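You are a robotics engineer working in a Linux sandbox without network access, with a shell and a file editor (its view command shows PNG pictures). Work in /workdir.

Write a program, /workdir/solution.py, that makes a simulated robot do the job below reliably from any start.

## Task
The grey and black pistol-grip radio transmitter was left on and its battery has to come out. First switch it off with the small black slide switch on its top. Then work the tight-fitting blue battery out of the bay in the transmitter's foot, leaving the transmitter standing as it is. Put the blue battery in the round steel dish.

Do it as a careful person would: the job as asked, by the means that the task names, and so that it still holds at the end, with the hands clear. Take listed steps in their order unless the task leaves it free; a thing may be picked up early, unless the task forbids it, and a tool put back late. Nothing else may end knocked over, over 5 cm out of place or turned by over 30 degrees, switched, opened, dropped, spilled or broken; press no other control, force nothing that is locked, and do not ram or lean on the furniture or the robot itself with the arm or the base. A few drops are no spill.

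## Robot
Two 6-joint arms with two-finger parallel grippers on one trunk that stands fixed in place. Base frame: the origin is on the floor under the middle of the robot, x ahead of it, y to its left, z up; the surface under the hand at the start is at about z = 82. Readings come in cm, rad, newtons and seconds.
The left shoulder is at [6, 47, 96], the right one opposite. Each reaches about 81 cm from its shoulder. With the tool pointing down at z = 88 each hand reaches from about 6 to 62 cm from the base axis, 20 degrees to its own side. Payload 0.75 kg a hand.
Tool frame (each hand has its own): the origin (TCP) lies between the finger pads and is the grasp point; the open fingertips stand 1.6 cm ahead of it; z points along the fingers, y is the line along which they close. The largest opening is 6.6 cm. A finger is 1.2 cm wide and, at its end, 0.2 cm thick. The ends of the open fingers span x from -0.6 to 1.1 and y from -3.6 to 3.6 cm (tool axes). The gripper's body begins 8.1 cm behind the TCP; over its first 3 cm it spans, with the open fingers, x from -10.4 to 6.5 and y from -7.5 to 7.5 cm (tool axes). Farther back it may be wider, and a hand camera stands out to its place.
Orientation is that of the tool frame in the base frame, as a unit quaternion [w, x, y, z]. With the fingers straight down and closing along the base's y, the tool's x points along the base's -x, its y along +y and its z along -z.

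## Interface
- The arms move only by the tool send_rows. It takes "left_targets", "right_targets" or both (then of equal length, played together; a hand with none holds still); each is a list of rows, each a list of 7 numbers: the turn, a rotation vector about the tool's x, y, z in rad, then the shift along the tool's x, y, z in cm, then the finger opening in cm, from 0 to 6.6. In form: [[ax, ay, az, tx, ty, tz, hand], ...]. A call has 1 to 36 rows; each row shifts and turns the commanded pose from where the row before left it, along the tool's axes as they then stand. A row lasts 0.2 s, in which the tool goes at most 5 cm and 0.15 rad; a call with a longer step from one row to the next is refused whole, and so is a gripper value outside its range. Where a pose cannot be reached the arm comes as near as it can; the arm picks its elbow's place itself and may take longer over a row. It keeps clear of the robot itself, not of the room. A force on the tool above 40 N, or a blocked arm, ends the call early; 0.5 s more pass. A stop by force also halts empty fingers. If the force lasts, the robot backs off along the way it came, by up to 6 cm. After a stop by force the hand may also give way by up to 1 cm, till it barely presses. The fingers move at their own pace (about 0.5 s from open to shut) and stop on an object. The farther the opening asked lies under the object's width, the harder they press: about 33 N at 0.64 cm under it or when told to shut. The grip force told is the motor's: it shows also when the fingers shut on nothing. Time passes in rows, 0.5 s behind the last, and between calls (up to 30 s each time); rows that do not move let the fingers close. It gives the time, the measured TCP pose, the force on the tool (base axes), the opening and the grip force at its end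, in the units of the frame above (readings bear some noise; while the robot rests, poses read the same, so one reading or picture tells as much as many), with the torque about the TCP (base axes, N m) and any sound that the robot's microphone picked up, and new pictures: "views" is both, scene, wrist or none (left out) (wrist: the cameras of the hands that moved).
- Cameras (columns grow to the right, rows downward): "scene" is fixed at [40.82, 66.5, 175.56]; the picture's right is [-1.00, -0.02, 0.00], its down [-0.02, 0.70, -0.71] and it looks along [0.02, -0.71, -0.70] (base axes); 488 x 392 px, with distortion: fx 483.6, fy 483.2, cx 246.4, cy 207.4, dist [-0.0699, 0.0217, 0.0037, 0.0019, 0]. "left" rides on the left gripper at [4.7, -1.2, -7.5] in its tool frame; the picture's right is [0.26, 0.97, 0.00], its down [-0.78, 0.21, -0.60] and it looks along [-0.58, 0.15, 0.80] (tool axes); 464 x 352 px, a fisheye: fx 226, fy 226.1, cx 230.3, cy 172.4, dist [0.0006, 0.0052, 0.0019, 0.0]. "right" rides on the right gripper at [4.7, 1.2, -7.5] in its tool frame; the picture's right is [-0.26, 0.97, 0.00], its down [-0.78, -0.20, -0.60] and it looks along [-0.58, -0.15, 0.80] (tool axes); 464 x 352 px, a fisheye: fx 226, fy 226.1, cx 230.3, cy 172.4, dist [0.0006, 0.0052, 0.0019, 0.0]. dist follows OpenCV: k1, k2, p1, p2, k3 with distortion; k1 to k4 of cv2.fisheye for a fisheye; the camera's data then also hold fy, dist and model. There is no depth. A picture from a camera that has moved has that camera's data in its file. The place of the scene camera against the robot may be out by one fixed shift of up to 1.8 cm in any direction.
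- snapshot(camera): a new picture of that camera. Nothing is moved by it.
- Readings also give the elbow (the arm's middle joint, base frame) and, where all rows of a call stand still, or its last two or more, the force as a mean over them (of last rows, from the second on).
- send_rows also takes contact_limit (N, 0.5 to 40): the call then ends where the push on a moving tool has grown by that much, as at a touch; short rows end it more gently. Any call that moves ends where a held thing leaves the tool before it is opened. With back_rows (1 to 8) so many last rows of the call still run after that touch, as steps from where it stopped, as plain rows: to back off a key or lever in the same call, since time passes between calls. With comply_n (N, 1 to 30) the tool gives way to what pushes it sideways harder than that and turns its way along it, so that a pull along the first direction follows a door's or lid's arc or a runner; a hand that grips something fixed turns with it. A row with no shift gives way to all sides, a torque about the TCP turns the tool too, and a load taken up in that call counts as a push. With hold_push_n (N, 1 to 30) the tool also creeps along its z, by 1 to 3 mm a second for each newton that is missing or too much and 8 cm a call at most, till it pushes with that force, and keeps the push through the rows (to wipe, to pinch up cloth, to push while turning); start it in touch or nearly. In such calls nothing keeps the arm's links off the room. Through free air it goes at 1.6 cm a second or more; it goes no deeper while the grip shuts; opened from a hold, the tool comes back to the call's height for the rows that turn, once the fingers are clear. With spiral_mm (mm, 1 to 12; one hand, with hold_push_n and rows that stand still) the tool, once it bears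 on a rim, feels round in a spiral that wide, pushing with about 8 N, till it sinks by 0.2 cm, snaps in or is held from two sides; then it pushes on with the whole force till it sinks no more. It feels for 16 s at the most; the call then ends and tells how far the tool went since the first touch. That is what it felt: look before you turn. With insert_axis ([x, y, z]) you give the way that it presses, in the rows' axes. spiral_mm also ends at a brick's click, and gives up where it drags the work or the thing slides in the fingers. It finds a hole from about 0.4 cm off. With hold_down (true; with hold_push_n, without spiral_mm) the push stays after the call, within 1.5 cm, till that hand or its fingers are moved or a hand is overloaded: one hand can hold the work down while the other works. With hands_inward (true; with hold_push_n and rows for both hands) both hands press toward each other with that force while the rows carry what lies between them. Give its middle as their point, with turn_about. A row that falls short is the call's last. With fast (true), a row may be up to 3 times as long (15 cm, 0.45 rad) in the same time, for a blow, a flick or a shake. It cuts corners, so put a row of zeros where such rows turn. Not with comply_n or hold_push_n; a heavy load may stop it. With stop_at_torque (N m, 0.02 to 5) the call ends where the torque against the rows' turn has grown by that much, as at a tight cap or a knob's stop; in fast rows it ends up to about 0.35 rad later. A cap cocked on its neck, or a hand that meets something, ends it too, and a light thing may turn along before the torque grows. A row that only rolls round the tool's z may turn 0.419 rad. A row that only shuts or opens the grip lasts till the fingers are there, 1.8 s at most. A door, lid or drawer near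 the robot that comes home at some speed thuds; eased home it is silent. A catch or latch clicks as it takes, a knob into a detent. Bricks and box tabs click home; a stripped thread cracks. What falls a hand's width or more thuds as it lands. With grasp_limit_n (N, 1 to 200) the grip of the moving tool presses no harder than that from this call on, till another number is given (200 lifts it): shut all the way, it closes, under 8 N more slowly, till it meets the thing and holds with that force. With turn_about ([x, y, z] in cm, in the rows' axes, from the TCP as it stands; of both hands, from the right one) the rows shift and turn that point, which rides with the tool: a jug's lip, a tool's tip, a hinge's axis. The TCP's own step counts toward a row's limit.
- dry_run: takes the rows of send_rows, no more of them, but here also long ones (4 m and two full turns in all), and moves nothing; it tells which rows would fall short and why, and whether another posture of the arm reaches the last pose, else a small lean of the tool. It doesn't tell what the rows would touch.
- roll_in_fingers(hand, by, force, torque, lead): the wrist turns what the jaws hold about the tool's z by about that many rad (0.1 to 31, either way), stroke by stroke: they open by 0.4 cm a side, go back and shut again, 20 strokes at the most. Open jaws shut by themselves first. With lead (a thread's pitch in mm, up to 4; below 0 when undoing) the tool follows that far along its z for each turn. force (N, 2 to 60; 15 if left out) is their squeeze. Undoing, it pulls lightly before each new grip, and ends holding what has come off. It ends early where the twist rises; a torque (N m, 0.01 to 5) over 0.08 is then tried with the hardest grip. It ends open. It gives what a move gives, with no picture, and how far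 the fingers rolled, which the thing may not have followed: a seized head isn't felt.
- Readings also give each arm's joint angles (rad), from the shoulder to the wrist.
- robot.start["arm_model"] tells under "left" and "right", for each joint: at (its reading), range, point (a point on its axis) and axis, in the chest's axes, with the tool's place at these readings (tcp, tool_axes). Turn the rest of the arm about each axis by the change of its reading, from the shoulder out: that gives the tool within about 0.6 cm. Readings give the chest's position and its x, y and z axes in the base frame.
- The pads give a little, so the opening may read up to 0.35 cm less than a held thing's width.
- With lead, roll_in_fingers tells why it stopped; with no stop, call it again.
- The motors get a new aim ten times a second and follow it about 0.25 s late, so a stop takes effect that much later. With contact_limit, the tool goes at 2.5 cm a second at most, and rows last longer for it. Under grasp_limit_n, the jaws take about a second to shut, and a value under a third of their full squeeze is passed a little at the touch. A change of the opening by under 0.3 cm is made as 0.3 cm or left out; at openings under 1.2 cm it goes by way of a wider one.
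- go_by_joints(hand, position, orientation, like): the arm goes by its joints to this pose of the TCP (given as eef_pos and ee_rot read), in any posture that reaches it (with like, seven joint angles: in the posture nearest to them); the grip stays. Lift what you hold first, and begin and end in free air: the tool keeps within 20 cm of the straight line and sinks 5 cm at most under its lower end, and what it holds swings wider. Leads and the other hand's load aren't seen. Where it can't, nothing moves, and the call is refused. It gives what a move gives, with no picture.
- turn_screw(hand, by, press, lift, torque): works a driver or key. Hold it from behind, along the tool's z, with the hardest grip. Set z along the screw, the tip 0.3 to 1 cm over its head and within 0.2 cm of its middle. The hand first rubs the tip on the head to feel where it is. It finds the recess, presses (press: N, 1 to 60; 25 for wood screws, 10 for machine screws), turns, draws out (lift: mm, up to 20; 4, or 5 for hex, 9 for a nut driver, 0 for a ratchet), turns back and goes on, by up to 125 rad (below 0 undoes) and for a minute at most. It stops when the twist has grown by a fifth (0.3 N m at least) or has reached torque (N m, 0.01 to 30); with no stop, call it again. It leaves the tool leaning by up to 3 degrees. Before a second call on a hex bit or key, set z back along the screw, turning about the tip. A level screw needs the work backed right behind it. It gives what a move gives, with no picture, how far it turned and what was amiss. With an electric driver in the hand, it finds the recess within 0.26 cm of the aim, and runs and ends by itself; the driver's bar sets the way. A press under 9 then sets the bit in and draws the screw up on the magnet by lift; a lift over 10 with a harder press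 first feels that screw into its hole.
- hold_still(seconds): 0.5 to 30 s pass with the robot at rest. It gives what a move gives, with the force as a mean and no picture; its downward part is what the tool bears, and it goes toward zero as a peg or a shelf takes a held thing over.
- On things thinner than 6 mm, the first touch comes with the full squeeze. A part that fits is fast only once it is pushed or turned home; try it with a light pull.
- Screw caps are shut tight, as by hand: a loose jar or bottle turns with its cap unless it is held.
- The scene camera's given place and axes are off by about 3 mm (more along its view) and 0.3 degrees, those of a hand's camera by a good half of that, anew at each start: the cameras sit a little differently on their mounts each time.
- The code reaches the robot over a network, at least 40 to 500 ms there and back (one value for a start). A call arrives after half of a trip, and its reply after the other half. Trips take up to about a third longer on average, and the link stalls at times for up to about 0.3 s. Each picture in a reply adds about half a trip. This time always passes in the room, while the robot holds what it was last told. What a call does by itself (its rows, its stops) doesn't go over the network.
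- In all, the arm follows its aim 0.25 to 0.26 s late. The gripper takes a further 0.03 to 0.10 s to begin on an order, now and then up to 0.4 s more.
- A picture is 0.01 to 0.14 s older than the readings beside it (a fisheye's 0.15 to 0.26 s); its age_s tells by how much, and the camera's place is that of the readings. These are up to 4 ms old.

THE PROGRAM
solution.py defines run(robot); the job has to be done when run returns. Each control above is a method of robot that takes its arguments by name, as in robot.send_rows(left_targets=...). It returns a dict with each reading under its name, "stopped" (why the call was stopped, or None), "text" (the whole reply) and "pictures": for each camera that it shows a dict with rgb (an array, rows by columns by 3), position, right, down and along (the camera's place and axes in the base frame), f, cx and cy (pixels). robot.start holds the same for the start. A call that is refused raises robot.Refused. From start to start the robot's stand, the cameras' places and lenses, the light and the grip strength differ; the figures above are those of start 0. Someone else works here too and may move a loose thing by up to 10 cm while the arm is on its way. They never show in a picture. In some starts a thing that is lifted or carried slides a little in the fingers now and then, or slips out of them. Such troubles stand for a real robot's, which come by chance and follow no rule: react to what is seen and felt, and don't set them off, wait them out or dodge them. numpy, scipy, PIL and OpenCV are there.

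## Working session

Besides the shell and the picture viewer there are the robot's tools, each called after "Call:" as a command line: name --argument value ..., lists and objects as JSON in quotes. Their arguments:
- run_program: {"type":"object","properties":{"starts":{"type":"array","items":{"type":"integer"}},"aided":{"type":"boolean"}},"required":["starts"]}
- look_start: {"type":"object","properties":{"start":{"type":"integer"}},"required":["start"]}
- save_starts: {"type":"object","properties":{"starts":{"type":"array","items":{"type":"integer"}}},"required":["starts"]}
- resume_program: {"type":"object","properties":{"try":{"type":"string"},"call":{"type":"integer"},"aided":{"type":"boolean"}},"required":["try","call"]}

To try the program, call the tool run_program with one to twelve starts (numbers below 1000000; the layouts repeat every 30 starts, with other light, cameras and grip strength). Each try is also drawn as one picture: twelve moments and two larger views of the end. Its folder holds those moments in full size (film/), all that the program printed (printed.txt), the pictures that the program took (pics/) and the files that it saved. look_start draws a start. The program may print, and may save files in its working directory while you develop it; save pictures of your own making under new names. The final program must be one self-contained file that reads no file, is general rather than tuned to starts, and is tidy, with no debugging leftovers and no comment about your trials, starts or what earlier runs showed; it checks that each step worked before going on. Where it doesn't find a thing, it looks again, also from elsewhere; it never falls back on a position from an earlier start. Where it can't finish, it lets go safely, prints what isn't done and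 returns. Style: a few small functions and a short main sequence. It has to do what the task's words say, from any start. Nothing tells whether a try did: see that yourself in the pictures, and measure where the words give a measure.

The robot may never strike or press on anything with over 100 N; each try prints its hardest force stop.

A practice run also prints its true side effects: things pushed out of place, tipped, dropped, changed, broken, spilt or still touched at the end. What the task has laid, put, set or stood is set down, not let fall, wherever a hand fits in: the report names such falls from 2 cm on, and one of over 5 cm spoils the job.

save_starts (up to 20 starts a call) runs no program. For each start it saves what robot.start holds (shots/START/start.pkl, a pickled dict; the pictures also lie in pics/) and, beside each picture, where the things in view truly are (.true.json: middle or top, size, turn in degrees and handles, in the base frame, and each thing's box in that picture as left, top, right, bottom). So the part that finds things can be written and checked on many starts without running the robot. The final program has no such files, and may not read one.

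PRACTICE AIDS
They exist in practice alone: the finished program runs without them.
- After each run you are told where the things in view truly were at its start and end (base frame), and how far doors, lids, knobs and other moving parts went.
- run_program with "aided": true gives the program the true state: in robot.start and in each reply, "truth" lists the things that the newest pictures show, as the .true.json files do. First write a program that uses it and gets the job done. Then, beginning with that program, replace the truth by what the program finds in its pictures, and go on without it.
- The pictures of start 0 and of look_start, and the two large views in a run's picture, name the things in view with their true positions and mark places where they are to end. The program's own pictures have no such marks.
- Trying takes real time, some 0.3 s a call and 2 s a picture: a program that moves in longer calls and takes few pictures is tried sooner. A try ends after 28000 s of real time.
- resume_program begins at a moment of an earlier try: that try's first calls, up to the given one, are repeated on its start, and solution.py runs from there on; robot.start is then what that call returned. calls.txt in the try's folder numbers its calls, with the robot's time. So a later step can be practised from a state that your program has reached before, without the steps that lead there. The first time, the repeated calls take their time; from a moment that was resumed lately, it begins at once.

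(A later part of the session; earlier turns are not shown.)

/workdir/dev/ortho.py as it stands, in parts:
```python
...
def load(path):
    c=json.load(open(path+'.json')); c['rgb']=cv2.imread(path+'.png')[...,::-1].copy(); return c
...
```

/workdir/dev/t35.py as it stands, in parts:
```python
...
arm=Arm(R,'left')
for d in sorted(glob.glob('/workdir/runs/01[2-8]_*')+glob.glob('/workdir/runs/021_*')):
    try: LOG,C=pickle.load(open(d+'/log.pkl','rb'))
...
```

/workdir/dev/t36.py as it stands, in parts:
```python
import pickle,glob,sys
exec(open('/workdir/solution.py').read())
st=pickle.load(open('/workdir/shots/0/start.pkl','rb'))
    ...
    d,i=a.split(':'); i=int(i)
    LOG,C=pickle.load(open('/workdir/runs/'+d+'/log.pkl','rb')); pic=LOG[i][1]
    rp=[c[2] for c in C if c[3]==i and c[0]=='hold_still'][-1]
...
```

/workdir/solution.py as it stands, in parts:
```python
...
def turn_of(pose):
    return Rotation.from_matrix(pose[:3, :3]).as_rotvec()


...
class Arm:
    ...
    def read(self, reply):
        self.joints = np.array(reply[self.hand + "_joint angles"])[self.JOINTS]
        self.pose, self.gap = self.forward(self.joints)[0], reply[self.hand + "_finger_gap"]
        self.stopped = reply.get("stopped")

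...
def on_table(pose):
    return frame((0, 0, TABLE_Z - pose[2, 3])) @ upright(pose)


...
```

Call:
run_program --starts '[112,113,114,115,116,117,118,119,120,121,122,123]'

```text
start 112: the program ran to its end; ended at 209 s after 125 calls; force stops 0; side effects: none; picture: runs/023_start112/film.png
truly, at the start (base frame, cm): transmitter switch middle [47.7, -5.0, 101.8], slid to 1.2 (shut 0.0, open 1.2); radio transmitter middle [49.9, -5.0, 95.1], turned 0.0 degrees; transmitter battery middle [47.1, -5.0, 85.3], turned 0.0 degrees; steel parts dish middle [47.0, 13.0, 83.2], turned -90.0 degrees; lid middle [62.0, 42.0, 98.3], turned -90.0 degrees; front foam wheel middle [56.6, -42.7, 85.0], turned -57.0 degrees; front left steering knuckle middle [57.4, -42.2, 85.0], turned to -0.0 degrees (shut -18.0, open 18.0); fuel bottle middle [62.0, 42.0, 90.4], turned -90.0 degrees; front left suspension arm middle [60.2, -41.1, 84.1], turned to -0.0 degrees (shut 0.0, open 4.0); exhaust coupler middle [60.5, -48.5, 83.3], turned -90.0 degrees
truly, at the end (base frame, cm): transmitter switch middle [46.7, -5.1, 101.8], slid to 0.0 (shut 0.0, open 1.2); radio transmitter middle [50.2, -5.0, 95.1], turned 1.0 degrees; transmitter battery middle [47.6, 13.0, 83.1], turned -7.0 degrees; steel parts dish middle [47.0, 13.0, 83.2], turned -90.0 degrees; lid middle [62.0, 42.0, 98.3], turned -90.0 degrees; front foam wheel middle [56.6, -42.7, 85.0], turned -57.0 degrees; front left steering knuckle middle [57.4, -42.2, 85.0], turned to -0.0 degrees (shut -18.0, open 18.0); fuel bottle middle [62.0, 42.0, 90.4], turned -90.0 degrees; front left suspension arm middle [60.2, -41.1, 84.1], turned to -0.0 degrees (shut 0.0, open 4.0); exhaust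 coupler middle [60.5, -48.5, 83.3], turned -90.0 degrees; front left tie rod middle [62.0, -43.2, 84.9], turned to 0.0 degrees (shut -20.0, open 20.0); front belt pulley middle [62.1, -46.3, 84.2], turned to 1.4 degrees (shut 0.0, open 360.0); exhaust coupler middle [61.7, -50.0, 83.3], turned -90.0 degrees
truly, parts that move: transmitter switch slides from 0 (shut) to 12 (open) mm: 12 at the start, -0 to 12 on the way, 0 at the end; front left steering knuckle turns from -18 (shut) to 18 (open) degrees: -0 at the start, -0 to -0 on the way, -0 at the end; front left suspension arm turns from 0 (shut) to 4 (open) degrees: -0 at the start, -0 to -0 on the way, -0 at the end; transmitter steering wheel turns from -35 (shut) to 35 (open) degrees: -0 at the start, -0 to -0 on the way, 0 at the end; transmitter brake trigger turns from 0 (shut) to 22 (open) degrees: -0 at the start, -0 to -0 on the way, -0 at the end; front belt pulley turns from 0 (shut) to 360 (open) degrees: 1.4 at the start, 1.4 to 1.4 on the way, 1.4 at the end; front right suspension arm turns from 0 (shut) to 4 (open) degrees: -0 at the start, -0 to -0 on the way, -0 at the end; front right steering knuckle turns from -18 (shut) to 18 (open) degrees: -0 at the start, -0 to -0 on the way, -0 at the end
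calls 125 time [209.2]

start 113: the program ran to its end; ended at 195 s after 123 calls; force stops 0; side effects: none; picture: runs/023_start113/film.png
truly, at the start (base frame, cm): transmitter switch middle [47.7, 0.0, 101.8], slid to 1.2 (shut 0.0, open 1.2); radio transmitter middle [49.9, 0.0, 95.1], turned 0.0 degrees; transmitter battery middle [47.1, 0.0, 85.3], turned 0.0 degrees; steel parts dish middle [47.0, 18.0, 83.2], turned -90.0 degrees; lid middle [62.0, 47.0, 98.3], turned -90.0 degrees; front foam wheel middle [56.6, -37.7, 85.0], turned -57.0 degrees; fuel bottle middle [62.0, 47.0, 90.4], turned -90.0 degrees; front left steering knuckle middle [57.4, -37.2, 85.0], turned to -0.0 degrees (shut -18.0, open 18.0); exhaust coupler middle [60.5, -43.5, 83.3], turned -90.0 degrees
truly, at the end (base frame, cm): transmitter switch middle [46.6, 0.1, 101.8], slid to 0.0 (shut 0.0, open 1.2); radio transmitter middle [50.1, 0.1, 95.1], turned 0.0 degrees; transmitter battery middle [47.2, 18.0, 83.1], turned -2.0 degrees; steel parts dish middle [47.0, 18.0, 83.2], turned -90.0 degrees; lid middle [62.0, 47.0, 98.3], turned -90.0 degrees; front foam wheel middle [56.6, -37.7, 85.0], turned -57.0 degrees; fuel bottle middle [62.0, 47.0, 90.4], turned -90.0 degrees; exhaust coupler middle [60.5, -43.5, 83.3], turned -90.0 degrees; front left suspension arm middle [60.2, -36.1, 84.1], turned to -0.0 degrees (shut 0.0, open 4.0); front belt pulley middle [62.1, -41.3, 84.2], turned to 1.4 degrees (shut 0.0, open 360.0); exhaust coupler middle [61.7, -45.0, 83.3], turned -90.0 degrees
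truly, parts that move: transmitter switch slides from 0 (shut) to 12 (open) mm: 12 at the start, -0 to 12 on the way, 0 at the end; front left steering knuckle turns from -18 (shut) to 18 (open) degrees: -0 at the start, -0 to -0 on the way, -0 at the end; transmitter steering wheel turns from -35 (shut) to 35 (open) degrees: -0 at the start, -0 to -0 on the way, -0 at the end; transmitter brake trigger turns from 0 (shut) to 22 (open) degrees: -0 at the start, -0 to -0 on the way, -0 at the end; front left suspension arm turns from 0 (shut) to 4 (open) degrees: -0 at the start, -0 to -0 on the way, -0 at the end; front belt pulley turns from 0 (shut) to 360 (open) degrees: 1.4 at the start, 1.4 to 1.4 on the way, 1.4 at the end; tank lid turns from 0 (shut) to 85 (open) degrees: -0 at the start, -0 to -0 on the way, -0 at the end; charger start key slides from 0 (shut) to 2 (open) mm: -0 at the start, -0 to -0 on the way, -0 at the end
calls 123 time [194.9]

start 114: the program ran to its end; ended at 189 s after 131 calls; force stops 0; side effects: none; picture: runs/023_start114/film.png
truly, at the start (base frame, cm): transmitter switch middle [47.7, -5.0, 101.8], slid to 1.2 (shut 0.0, open 1.2); radio transmitter middle [49.9, -5.0, 95.1], turned 0.0 degrees; transmitter battery middle [47.1, -5.0, 85.3], turned 0.0 degrees; steel parts dish middle [47.0, 13.0, 83.2], turned -90.0 degrees; lid middle [62.0, 42.0, 98.3], turned -90.0 degrees; front foam wheel middle [56.6, -42.7, 85.0], turned -57.0 degrees; front left steering knuckle middle [57.4, -42.2, 85.0], turned to -0.0 degrees (shut -18.0, open 18.0); fuel bottle middle [62.0, 42.0, 90.4], turned -90.0 degrees; front left suspension arm middle [60.2, -41.1, 84.1], turned to -0.0 degrees (shut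 0.0, open 4.0); exhaust coupler middle [60.5, -48.5, 83.3], turned -90.0 degrees; front belt pulley middle [62.1, -46.3, 84.2], turned to 1.4 degrees (shut 0.0, open 360.0)
truly, at the end (base frame, cm): transmitter switch middle [46.5, -5.1, 101.8], slid to 0.0 (shut 0.0, open 1.2); radio transmitter middle [50.0, -5.0, 95.1], turned 1.0 degrees; transmitter battery middle [47.3, 13.0, 83.1], turned -9.0 degrees; steel parts dish middle [47.0, 13.0, 83.2], turned -90.0 degrees; lid middle [62.0, 42.0, 98.3], turned -90.0 degrees; front foam wheel middle [56.6, -42.7, 85.0], turned -57.0 degrees; front left steering knuckle middle [57.4, -42.2, 85.0], turned to -0.0 degrees (shut -18.0, open 18.0); fuel bottle middle [62.0, 42.0, 90.4], turned -90.0 degrees; front left suspension arm middle [60.2, -41.1, 84.1], turned to -0.0 degrees (shut 0.0, open 4.0); exhaust coupler middle [60.5, -48.5, 83.3], turned -90.0 degrees; front left tie rod middle [62.0, -43.2, 84.9], turned to 0.0 degrees (shut -20.0, open 20.0); front belt pulley middle [62.1, -46.3, 84.2], turned to 1.4 degrees (shut 0.0, open 360.0); exhaust coupler middle [61.7, -50.0, 83.3], turned -90.0 degrees
truly, parts that move: transmitter switch slides from 0 (shut) to 12 (open) mm: 12 at the start, -0 to 12 on the way, 0 at the end; front left steering knuckle turns from -18 (shut) to 18 (open) degrees: -0 at the start, -0 to -0 on the way, -0 at the end; front left suspension arm turns from 0 (shut) to 4 (open) degrees: -0 at the start, -0 to -0 on the way, -0 at the end; front belt pulley turns from 0 (shut) to 360 (open) degrees: 1.4 at the start, 1.4 to 1.4 on the way, 1.4 at the end; transmitter steering wheel turns from -35 (shut) to 35 (open) degrees: -0 at the start, -0 to -0 on the way, -0 at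 the end; transmitter brake trigger turns from 0 (shut) to 22 (open) degrees: -0 at the start, -0 to -0 on the way, -0 at the end; front right suspension arm turns from 0 (shut) to 4 (open) degrees: -0 at the start, -0 to -0 on the way, -0 at the end; front right steering knuckle turns from -18 (shut) to 18 (open) degrees: -0 at the start, -0 to -0 on the way, -0 at the end
calls 131 time [189.2]

start 115: the program ran to its end; ended at 170 s after 122 calls; force stops 0; side effects: none; picture: runs/023_start115/film.png
truly, at the start (base frame, cm): transmitter switch middle [47.7, -5.0, 101.8], slid to 1.2 (shut 0.0, open 1.2); radio transmitter middle [49.9, -5.0, 95.1], turned 0.0 degrees; transmitter battery middle [47.1, -5.0, 85.3], turned 0.0 degrees; steel parts dish middle [47.0, 13.0, 83.2], turned -90.0 degrees; lid middle [62.0, 42.0, 98.3], turned -90.0 degrees; front foam wheel middle [56.6, -42.7, 85.0], turned -57.0 degrees; fuel bottle middle [62.0, 42.0, 90.4], turned -90.0 degrees; front left suspension arm middle [60.2, -41.1, 84.1], turned to -0.0 degrees (shut 0.0, open 4.0); exhaust coupler middle [60.5, -48.5, 83.3], turned -90.0 degrees
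truly, at the end (base frame, cm): transmitter switch middle [46.7, -4.9, 101.8], slid to 0.0 (shut 0.0, open 1.2); radio transmitter middle [50.1, -4.9, 95.1], turned 0.0 degrees; transmitter battery middle [47.1, 12.8, 83.1], turned -8.0 degrees; steel parts dish middle [47.0, 13.0, 83.2], turned -90.0 degrees; lid middle [62.0, 42.0, 98.3], turned -90.0 degrees; front foam wheel middle [56.6, -42.7, 85.0], turned -57.0 degrees; fuel bottle middle [62.0, 42.0, 90.4], turned -90.0 degrees; front left suspension arm middle [60.2, -41.1, 84.1], turned to -0.0 degrees (shut 0.0, open 4.0); exhaust coupler middle [60.5, -48.5, 83.3], turned -90.0 degrees; front left tie rod middle [62.0, -43.2, 84.9], turned to 0.0 degrees (shut -20.0, open 20.0); front belt pulley middle [62.1, -46.3, 84.2], turned to 1.4 degrees (shut 0.0, open 360.0); exhaust coupler middle [61.7, -50.0, 83.3], turned -90.0 degrees
truly, parts that move: transmitter switch slides from 0 (shut) to 12 (open) mm: 12 at the start, -0 to 12 on the way, 0 at the end; front left suspension arm turns from 0 (shut) to 4 (open) degrees: -0 at the start, -0 to -0 on the way, -0 at the end; transmitter steering wheel turns from -35 (shut) to 35 (open) degrees: -0 at the start, -0 to -0 on the way, -0 at the end; transmitter brake trigger turns from 0 (shut) to 22 (open) degrees: -0 at the start, -0 to -0 on the way, -0 at the end; front right suspension arm turns from 0 (shut) to 4 (open) degrees: -0 at the start, -0 to -0 on the way, -0 at the end; front right steering knuckle turns from -18 (shut) to 18 (open) degrees: -0 at the start, -0 to -0 on the way, -0 at the end; front belt pulley turns from 0 (shut) to 360 (open) degrees: 1.4 at the start, 1.4 to 1.4 on the way, 1.4 at the end; tank lid turns from 0 (shut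) to 85 (open) degrees: -0 at the start, -0 to -0 on the way, -0 at the end
calls 122 time [170.4]

start 116: the program ran to its end; ended at 156 s after 124 calls; force stops 0; side effects: none; picture: runs/023_start116/film.png
truly, at the start (base frame, cm): transmitter switch middle [47.7, -5.0, 101.8], slid to 1.2 (shut 0.0, open 1.2); radio transmitter middle [49.9, -5.0, 95.1], turned 0.0 degrees; transmitter battery middle [47.1, -5.0, 85.3], turned 0.0 degrees; steel parts dish middle [47.0, 13.0, 83.2], turned -90.0 degrees; lid middle [62.0, 42.0, 98.3], turned -90.0 degrees; front foam wheel middle [56.6, -42.7, 85.0], turned -57.0 degrees; fuel bottle middle [62.0, 42.0, 90.4], turned -90.0 degrees; front left suspension arm middle [60.2, -41.1, 84.1], turned to -0.0 degrees (shut 0.0, open 4.0); exhaust coupler middle [60.5, -48.5, 83.3], turned -90.0 degrees
truly, at the end (base frame, cm): transmitter switch middle [46.6, -5.0, 101.8], slid to 0.0 (shut 0.0, open 1.2); radio transmitter middle [50.0, -5.0, 95.1], turned 1.0 degrees; transmitter battery middle [47.4, 13.1, 83.1], turned -4.0 degrees; steel parts dish middle [47.0, 13.0, 83.2], turned -90.0 degrees; lid middle [62.0, 42.0, 98.3], turned -90.0 degrees; front foam wheel middle [56.6, -42.7, 85.0], turned -57.0 degrees; fuel bottle middle [62.0, 42.0, 90.4], turned -90.0 degrees; front left suspension arm middle [60.2, -41.1, 84.1], turned to -0.0 degrees (shut 0.0, open 4.0); exhaust coupler middle [60.5, -48.5, 83.3], turned -90.0 degrees; front belt pulley middle [62.1, -46.3, 84.2], turned to 1.4 degrees (shut 0.0, open 360.0); exhaust coupler middle [61.7, -50.0, 83.3], turned -90.0 degrees
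truly, parts that move: transmitter switch slides from 0 (shut) to 12 (open) mm: 12 at the start, -0 to 12 on the way, 0 at the end; front left suspension arm turns from 0 (shut) to 4 (open) degrees: -0 at the start, -0 to -0 on the way, -0 at the end; transmitter steering wheel turns from -35 (shut) to 35 (open) degrees: -0 at the start, -0 to -0 on the way, 0 at the end; transmitter brake trigger turns from 0 (shut) to 22 (open) degrees: -0 at the start, -0 to -0 on the way, -0 at the end; front right suspension arm turns from 0 (shut) to 4 (open) degrees: -0 at the start, -0 to -0 on the way, -0 at the end; front belt pulley turns from 0 (shut) to 360 (open) degrees: 1.4 at the start, 1.4 to 1.4 on the way, 1.4 at the end; front right steering knuckle turns from -18 (shut) to 18 (open) degrees: -0 at the start, -0 to -0 on the way, -0 at the end; tank lid turns from 0 (shut) to 85 (open) degrees: -0 at the start, -0 to -0 on the way, -0 at the end
calls 124 time [156.1]

start 117: the program ran to its end; ended at 168 s after 125 calls; force stops 0; side effects: none; picture: runs/023_start117/film.png
truly, at the start (base frame, cm): transmitter switch middle [47.7, -5.0, 101.8], slid to 1.2 (shut 0.0, open 1.2); radio transmitter middle [49.9, -5.0, 95.1], turned 0.0 degrees; transmitter battery middle [47.1, -5.0, 85.3], turned 0.0 degrees; steel parts dish middle [47.0, 13.0, 83.2], turned -90.0 degrees; lid middle [62.0, 42.0, 98.3], turned -90.0 degrees; front foam wheel middle [56.6, -42.7, 85.0], turned -57.0 degrees; fuel bottle middle [62.0, 42.0, 90.4], turned -90.0 degrees; front left suspension arm middle [60.2, -41.1, 84.1], turned to -0.0 degrees (shut 0.0, open 4.0); exhaust coupler middle [60.5, -48.5, 83.3], turned -90.0 degrees
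truly, at the end (base frame, cm): transmitter switch middle [46.5, -5.0, 101.8], slid to 0.0 (shut 0.0, open 1.2); radio transmitter middle [49.9, -4.9, 95.1], turned 1.0 degrees; transmitter battery middle [47.2, 13.0, 83.1], turned -7.0 degrees; steel parts dish middle [47.0, 13.0, 83.2], turned -90.0 degrees; lid middle [62.0, 42.0, 98.3], turned -90.0 degrees; front foam wheel middle [56.6, -42.7, 85.0], turned -57.0 degrees; fuel bottle middle [62.0, 42.0, 90.4], turned -90.0 degrees; front left suspension arm middle [60.2, -41.1, 84.1], turned to -0.0 degrees (shut 0.0, open 4.0); exhaust coupler middle [60.5, -48.5, 83.3], turned -90.0 degrees; front belt pulley middle [62.1, -46.3, 84.2], turned to 1.4 degrees (shut 0.0, open 360.0); exhaust coupler middle [61.7, -50.0, 83.3], turned -90.0 degrees
truly, parts that move: transmitter switch slides from 0 (shut) to 12 (open) mm: 12 at the start, -0 to 12 on the way, 0 at the end; front left suspension arm turns from 0 (shut) to 4 (open) degrees: -0 at the start, -0 to -0 on the way, -0 at the end; transmitter steering wheel turns from -35 (shut) to 35 (open) degrees: -0 at the start, -0 to -0 on the way, -0 at the end; transmitter brake trigger turns from 0 (shut) to 22 (open) degrees: -0 at the start, -0 to -0 on the way, -0 at the end; front right suspension arm turns from 0 (shut) to 4 (open) degrees: -0 at the start, -0 to -0 on the way, -0 at the end; front belt pulley turns from 0 (shut) to 360 (open) degrees: 1.4 at the start, 1.4 to 1.4 on the way, 1.4 at the end; front right steering knuckle turns from -18 (shut) to 18 (open) degrees: -0 at the start, -0 to -0 on the way, -0 at the end; tank lid turns from 0 (shut) to 85 (open) degrees: -0 at the start, -0 to -0 on the way, -0 at the end
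calls 125 time [168.4]

start 118: the program ran to its end; ended at 266 s after 162 calls; force stops 0; side effects: none; picture: runs/023_start118/film.png
truly, at the start (base frame, cm): transmitter switch middle [47.7, -5.0, 101.8], slid to 1.2 (shut 0.0, open 1.2); radio transmitter middle [49.9, -5.0, 95.1], turned 0.0 degrees; transmitter battery middle [47.1, -5.0, 85.3], turned 0.0 degrees; steel parts dish middle [47.0, 13.0, 83.2], turned -90.0 degrees; lid middle [62.0, 42.0, 98.3], turned -90.0 degrees; front foam wheel middle [56.6, -42.7, 85.0], turned -57.0 degrees; fuel bottle middle [62.0, 42.0, 90.4], turned -90.0 degrees; front left suspension arm middle [60.2, -41.1, 84.1], turned to -0.0 degrees (shut 0.0, open 4.0); exhaust coupler middle [60.5, -48.5, 83.3], turned -90.0 degrees
truly, at the end (base frame, cm): transmitter switch middle [46.4, -5.3, 101.8], slid to 0.0 (shut 0.0, open 1.2); radio transmitter middle [49.8, -5.2, 95.1], turned 1.0 degrees; transmitter battery middle [46.4, 13.2, 83.1], turned -6.0 degrees; steel parts dish middle [47.0, 13.0, 83.2], turned -90.0 degrees; lid middle [62.0, 42.0, 98.3], turned -90.0 degrees; front foam wheel middle [56.6, -42.7, 85.0], turned -57.0 degrees; fuel bottle middle [62.0, 42.0, 90.4], turned -90.0 degrees; front left suspension arm middle [60.2, -41.1, 84.1], turned to -0.0 degrees (shut 0.0, open 4.0); exhaust coupler middle [60.5, -48.5, 83.3], turned -90.0 degrees; front belt pulley middle [62.1, -46.3, 84.2], turned to 1.4 degrees (shut 0.0, open 360.0); exhaust coupler middle [61.7, -50.0, 83.3], turned -90.0 degrees
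truly, parts that move: transmitter switch slides from 0 (shut) to 12 (open) mm: 12 at the start, -0 to 12 on the way, 0 at the end; front left suspension arm turns from 0 (shut) to 4 (open) degrees: -0 at the start, -0 to -0 on the way, -0 at the end; transmitter steering wheel turns from -35 (shut) to 35 (open) degrees: -0 at the start, -0 to -0 on the way, 0 at the end; transmitter brake trigger turns from 0 (shut) to 22 (open) degrees: -0 at the start, -0 to -0 on the way, -0 at the end; front right suspension arm turns from 0 (shut) to 4 (open) degrees: -0 at the start, -0 to -0 on the way, -0 at the end; front belt pulley turns from 0 (shut) to 360 (open) degrees: 1.4 at the start, 1.4 to 1.4 on the way, 1.4 at the end; tank lid turns from 0 (shut) to 85 (open) degrees: -0 at the start, -0 to -0 on the way, -0 at the end; charger start key slides from 0 (shut) to 2 (open) mm: -0 at the start, -0 to -0 on the way, -0 at the end
  STOP 81 send_rows stopped in row 4 (left hand): the held thing left the tool; the commanded pose is now the measured one
move_battery: the battery has slipped out
calls 162 time [265.7]

start 119: the program ran to its end; ended at 164 s after 128 calls; force stops 0; side effects: none; picture: runs/023_start119/film.png
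truly, at the start (base frame, cm): transmitter switch middle [47.7, -5.0, 101.8], slid to 1.2 (shut 0.0, open 1.2); radio transmitter middle [49.9, -5.0, 95.1], turned 0.0 degrees; transmitter battery middle [47.1, -5.0, 85.3], turned 0.0 degrees; steel parts dish middle [47.0, 13.0, 83.2], turned -90.0 degrees; lid middle [62.0, 42.0, 98.3], turned -90.0 degrees; front foam wheel middle [56.6, -42.7, 85.0], turned -57.0 degrees; front left steering knuckle middle [57.4, -42.2, 85.0], turned to -0.0 degrees (shut -18.0, open 18.0); fuel bottle middle [62.0, 42.0, 90.4], turned -90.0 degrees; front left suspension arm middle [60.2, -41.1, 84.1], turned to -0.0 degrees (shut 0.0, open 4.0); exhaust coupler middle [60.5, -48.5, 83.3], turned -90.0 degrees
truly, at the end (base frame, cm): transmitter switch middle [46.3, -5.1, 101.8], slid to 0.0 (shut 0.0, open 1.2); radio transmitter middle [49.8, -5.1, 95.1], turned 1.0 degrees; transmitter battery middle [47.4, 13.2, 83.1], turned -4.0 degrees; steel parts dish middle [47.0, 13.0, 83.2], turned -90.0 degrees; lid middle [62.0, 42.0, 98.3], turned -90.0 degrees; front foam wheel middle [56.6, -42.7, 85.0], turned -57.0 degrees; front left steering knuckle middle [57.4, -42.2, 85.0], turned to -0.0 degrees (shut -18.0, open 18.0); fuel bottle middle [62.0, 42.0, 90.4], turned -90.0 degrees; front left suspension arm middle [60.2, -41.1, 84.1], turned to -0.0 degrees (shut 0.0, open 4.0); exhaust coupler middle [60.5, -48.5, 83.3], turned -90.0 degrees; front belt pulley middle [62.1, -46.3, 84.2], turned to 1.4 degrees (shut 0.0, open 360.0); exhaust coupler middle [61.7, -50.0, 83.3], turned -90.0 degrees
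truly, parts that move: transmitter switch slides from 0 (shut) to 12 (open) mm: 12 at the start, -0 to 12 on the way, 0 at the end; front left steering knuckle turns from -18 (shut) to 18 (open) degrees: -0 at the start, -0 to -0 on the way, -0 at the end; front left suspension arm turns from 0 (shut) to 4 (open) degrees: -0 at the start, -0 to -0 on the way, -0 at the end; transmitter steering wheel turns from -35 (shut) to 35 (open) degrees: -0 at the start, -0 to -0 on the way, 0 at the end; transmitter brake trigger turns from 0 (shut) to 22 (open) degrees: -0 at the start, -0 to -0 on the way, -0 at the end; front belt pulley turns from 0 (shut) to 360 (open) degrees: 1.4 at the start, 1.4 to 1.4 on the way, 1.4 at the end; front right suspension arm turns from 0 (shut) to 4 (open) degrees: -0 at the start, -0 to -0 on the way, -0 at the end; charger start key slides from 0 (shut) to 2 (open) mm: -0 at the start, -0 to -0 on the way, -0 at the end
calls 128 time [163.6]

start 120: the program ran to its end; ended at 200 s after 133 calls; force stops 0; side effects: none; picture: runs/023_start120/film.png
truly, at the start (base frame, cm): transmitter switch middle [52.7, -5.0, 101.8], slid to 1.2 (shut 0.0, open 1.2); radio transmitter middle [54.9, -5.0, 95.1], turned 0.0 degrees; transmitter battery middle [52.1, -5.0, 85.3], turned 0.0 degrees; steel parts dish middle [52.0, 13.0, 83.2], turned -90.0 degrees; lid middle [67.0, 42.0, 98.3], turned -90.0 degrees; front foam wheel middle [61.6, -42.7, 85.0], turned -57.0 degrees; front left steering knuckle middle [62.4, -42.2, 85.0], turned to -0.0 degrees (shut -18.0, open 18.0)
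truly, at the end (base frame, cm): transmitter switch middle [51.5, -5.2, 101.8], slid to 0.0 (shut 0.0, open 1.2); radio transmitter middle [54.9, -5.1, 95.1], turned 1.0 degrees; transmitter battery middle [51.9, 12.8, 83.1], turned -4.0 degrees; steel parts dish middle [52.0, 13.0, 83.2], turned -90.0 degrees; lid middle [67.0, 42.0, 98.3], turned -90.0 degrees; front foam wheel middle [61.6, -42.7, 85.0], turned -57.0 degrees; front left steering knuckle middle [62.4, -42.2, 85.0], turned to -0.0 degrees (shut -18.0, open 18.0)
truly, parts that move: transmitter switch slides from 0 (shut) to 12 (open) mm: 12 at the start, -0 to 12 on the way, 0 at the end; front left steering knuckle turns from -18 (shut) to 18 (open) degrees: -0 at the start, -0 to -0 on the way, -0 at the end; transmitter steering wheel turns from -35 (shut) to 35 (open) degrees: -0 at the start, -0 to -0 on the way, -0 at the end; transmitter brake trigger turns from 0 (shut) to 22 (open) degrees: -0 at the start, -0 to -0 on the way, -0 at the end; front left suspension arm turns from 0 (shut) to 4 (open) degrees: -0 at the start, -0 to -0 on the way, -0 at the end; front right suspension arm turns from 0 (shut) to 4 (open) degrees: -0 at the start, -0 to -0 on the way, -0 at the end; front belt pulley turns from 0 (shut) to 360 (open) degrees: 1.4 at the start, 1.4 to 1.4 on the way, 1.4 at the end; tank lid turns from 0 (shut) to 85 (open) degrees: -0 at the start, -0 to -0 on the way, -0 at the end
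calls 133 time [200.2]

start 121: the program ran to its end; ended at 163 s after 117 calls; force stops 0; side effects: none; picture: runs/023_start121/film.png
truly, at the start (base frame, cm): transmitter switch middle [47.7, 0.0, 101.8], slid to 1.2 (shut 0.0, open 1.2); radio transmitter middle [49.9, 0.0, 95.1], turned 0.0 degrees; transmitter battery middle [47.1, 0.0, 85.3], turned 0.0 degrees; steel parts dish middle [47.0, 18.0, 83.2], turned -90.0 degrees; lid middle [62.0, 47.0, 98.3], turned -90.0 degrees; front foam wheel middle [56.6, -37.7, 85.0], turned -57.0 degrees; fuel bottle middle [62.0, 47.0, 90.4], turned -90.0 degrees; front left steering knuckle middle [57.4, -37.2, 85.0], turned to -0.0 degrees (shut -18.0, open 18.0); exhaust coupler middle [60.5, -43.5, 83.3], turned -90.0 degrees
truly, at the end (base frame, cm): transmitter switch middle [46.5, -0.3, 101.8], slid to 0.0 (shut 0.0, open 1.2); radio transmitter middle [49.9, -0.2, 95.1], turned 1.0 degrees; transmitter battery middle [47.4, 17.8, 83.1], turned -3.0 degrees; steel parts dish middle [47.0, 18.0, 83.2], turned -90.0 degrees; lid middle [62.0, 47.0, 98.3], turned -90.0 degrees; front foam wheel middle [56.6, -37.7, 85.0], turned -57.0 degrees; fuel bottle middle [62.0, 47.0, 90.4], turned -90.0 degrees; front left steering knuckle middle [57.4, -37.2, 85.0], turned to -0.0 degrees (shut -18.0, open 18.0); exhaust coupler middle [60.5, -43.5, 83.3], turned -90.0 degrees; front left suspension arm middle [60.2, -36.1, 84.1], turned to -0.0 degrees (shut 0.0, open 4.0); front belt pulley middle [62.1, -41.3, 84.2], turned to 1.4 degrees (shut 0.0, open 360.0); exhaust coupler middle [61.7, -45.0, 83.3], turned -90.0 degrees
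truly, parts that move: transmitter switch slides from 0 (shut) to 12 (open) mm: 12 at the start, -0 to 12 on the way, 0 at the end; front left steering knuckle turns from -18 (shut) to 18 (open) degrees: -0 at the start, -0 to -0 on the way, -0 at the end; transmitter steering wheel turns from -35 (shut) to 35 (open) degrees: -0 at the start, -0 to -0 on the way, -0 at the end; transmitter brake trigger turns from 0 (shut) to 22 (open) degrees: -0 at the start, -0 to -0 on the way, -0 at the end; front left suspension arm turns from 0 (shut) to 4 (open) degrees: -0 at the start, -0 to -0 on the way, -0 at the end; front belt pulley turns from 0 (shut) to 360 (open) degrees: 1.4 at the start, 1.4 to 1.4 on the way, 1.4 at the end; front right suspension arm turns from 0 (shut) to 4 (open) degrees: -0 at the start, -0 to -0 on the way, -0 at the end; front right steering knuckle turns from -18 (shut) to 18 (open) degrees: -0 at the start, -0 to -0 on the way, -0 at the end
calls 117 time [163.4]

start 122: the program ran to its end; ended at 197 s after 135 calls; force stops 0; side effects: none; picture: runs/023_start122/film.png
truly, at the start (base frame, cm): transmitter switch middle [47.7, -5.0, 101.8], slid to 1.2 (shut 0.0, open 1.2); radio transmitter middle [49.9, -5.0, 95.1], turned 0.0 degrees; transmitter battery middle [47.1, -5.0, 85.3], turned 0.0 degrees; steel parts dish middle [47.0, 13.0, 83.2], turned -90.0 degrees; lid middle [62.0, 42.0, 98.3], turned -90.0 degrees; front foam wheel middle [56.6, -42.7, 85.0], turned -57.0 degrees; front left steering knuckle middle [57.4, -42.2, 85.0], turned to -0.0 degrees (shut -18.0, open 18.0); fuel bottle middle [62.0, 42.0, 90.4], turned -90.0 degrees; front left suspension arm middle [60.2, -41.1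, 84.1], turned to -0.0 degrees (shut 0.0, open 4.0); exhaust coupler middle [60.5, -48.5, 83.3], turned -90.0 degrees; front belt pulley middle [62.1, -46.3, 84.2], turned to 1.4 degrees (shut 0.0, open 360.0)
truly, at the end (base frame, cm): transmitter switch middle [46.8, -4.9, 101.8], slid to 0.0 (shut 0.0, open 1.2); radio transmitter middle [50.2, -4.9, 95.1], turned 0.0 degrees; transmitter battery middle [47.4, 12.8, 83.1], turned -9.0 degrees; steel parts dish middle [47.0, 13.0, 83.2], turned -90.0 degrees; lid middle [62.0, 42.0, 98.3], turned -90.0 degrees; front foam wheel middle [56.6, -42.7, 85.0], turned -57.0 degrees; front left steering knuckle middle [57.4, -42.2, 85.0], turned to -0.0 degrees (shut -18.0, open 18.0); fuel bottle middle [62.0, 42.0, 90.4], turned -90.0 degrees; front left suspension arm middle [60.2, -41.1, 84.1], turned to -0.0 degrees (shut 0.0, open 4.0); exhaust coupler middle [60.5, -48.5, 83.3], turned -90.0 degrees; front left tie rod middle [62.0, -43.2, 84.9], turned to 0.0 degrees (shut -20.0, open 20.0); front belt pulley middle [62.1, -46.3, 84.2], turned to 1.4 degrees (shut 0.0, open 360.0); exhaust coupler middle [61.7, -50.0, 83.3], turned -90.0 degrees
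truly, parts that move: transmitter switch slides from 0 (shut) to 12 (open) mm: 12 at the start, -0 to 12 on the way, 0 at the end; front left steering knuckle turns from -18 (shut) to 18 (open) degrees: -0 at the start, -0 to -0 on the way, -0 at the end; front left suspension arm turns from 0 (shut) to 4 (open) degrees: -0 at the start, -0 to -0 on the way, -0 at the end; front belt pulley turns from 0 (shut) to 360 (open) degrees: 1.4 at the start, 1.4 to 1.4 on the way, 1.4 at the end; transmitter steering wheel turns from -35 (shut) to 35 (open) degrees: -0 at the start, -0 to -0 on the way, -0 at the end; transmitter brake trigger turns from 0 (shut) to 22 (open) degrees: -0 at the start, -0 to -0 on the way, -0 at the end; front right suspension arm turns from 0 (shut) to 4 (open) degrees: -0 at the start, -0 to -0 on the way, -0 at the end; front right steering knuckle turns from -18 (shut) to 18 (open) degrees: -0 at the start, -0 to -0 on the way, -0 at the end
calls 135 time [196.9]

start 123: the program ran to its end; ended at 177 s after 116 calls; force stops 0; side effects: none; picture: runs/023_start123/film.png
truly, at the start (base frame, cm): transmitter switch middle [52.7, -5.0, 101.8], slid to 1.2 (shut 0.0, open 1.2); radio transmitter middle [54.9, -5.0, 95.1], turned 0.0 degrees; transmitter battery middle [52.1, -5.0, 85.3], turned 0.0 degrees; steel parts dish middle [52.0, 13.0, 83.2], turned -90.0 degrees; lid middle [67.0, 42.0, 98.3], turned -90.0 degrees; front foam wheel middle [61.6, -42.7, 85.0], turned -57.0 degrees; front left steering knuckle middle [62.4, -42.2, 85.0], turned to -0.0 degrees (shut -18.0, open 18.0)
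truly, at the end (base frame, cm): transmitter switch middle [51.6, -5.0, 101.8], slid to 0.0 (shut 0.0, open 1.2); radio transmitter middle [55.0, -5.0, 95.1], turned 1.0 degrees; transmitter battery middle [52.5, 13.4, 83.1], turned 1.0 degrees; steel parts dish middle [52.0, 13.0, 83.2], turned -90.0 degrees; lid middle [67.0, 42.0, 98.3], turned -90.0 degrees; front foam wheel middle [61.6, -42.7, 85.0], turned -57.0 degrees; front left steering knuckle middle [62.4, -42.2, 85.0], turned to -0.0 degrees (shut -18.0, open 18.0)
truly, parts that move: transmitter switch slides from 0 (shut) to 12 (open) mm: 12 at the start, -0 to 12 on the way, 0 at the end; front left steering knuckle turns from -18 (shut) to 18 (open) degrees: -0 at the start, -0 to -0 on the way, -0 at the end; transmitter steering wheel turns from -35 (shut) to 35 (open) degrees: -0 at the start, -0 to -0 on the way, -0 at the end; front left suspension arm turns from 0 (shut) to 4 (open) degrees: -0 at the start, -0 to -0 on the way, -0 at the end; transmitter brake trigger turns from 0 (shut) to 22 (open) degrees: -0 at the start, -0 to -0 on the way, -0 at the end; front belt pulley turns from 0 (shut) to 360 (open) degrees: 1.4 at the start, 1.4 to 1.4 on the way, 1.4 at the end; front right suspension arm turns from 0 (shut) to 4 (open) degrees: -0 at the start, -0 to -0 on the way, -0 at the end; tank lid turns from 0 (shut) to 85 (open) degrees: -0 at the start, -0 to -0 on the way, -0 at the end
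calls 116 time [176.8]
```

```bash
cd /workdir; cat > dev/t37.py <<'E'
import pickle,glob
exec(open('/workdir/solution.py').read())
out=[]
for d in sorted(glob.glob('/workdir/runs/01[2-8]_*')+glob.glob('/workdir/runs/02[1-3]_*')):
    try: LOG,C=pickle.load(open(d+'/log.pkl','rb'))
    except Exception: continue
    t=[l[0] for l in LOG]
    if 'rough' not in t: continue
    i=t.index('rough'); j=t.index('rough',i+1)
    place=on_table([l for l in LOG[:i] if l[0].startswith('find')][-1][3]); seen=on_table(LOG[j-1][3])
    out.append((round(norm((seen-place)[:3,3]),1),round(float(np.degrees(turn_of(inv(place)@seen)[2])),0),d[14:]))
out.sort(); print(len(out),out[-8:],np.percentile([o[0] for o in out],[50,90]), max(abs(o[1]) for o in out))
E
python3 dev/t37.py
```

```text
74 [(np.float64(2.3), 4.0, '013_start28'), (np.float64(2.5), -3.0, '016_start106'), (np.float64(2.5), 3.0, '013_start27'), (np.float64(2.5), 3.0, '013_start31'), (np.float64(3.1), 3.0, '016_start102'), (np.float64(3.1), 3.0, '017_start102'), (np.float64(3.2), 3.0, '018_start102'), (np.float64(4.3), 4.0, '015_start37')] [1.4 2.3] 7.0
```

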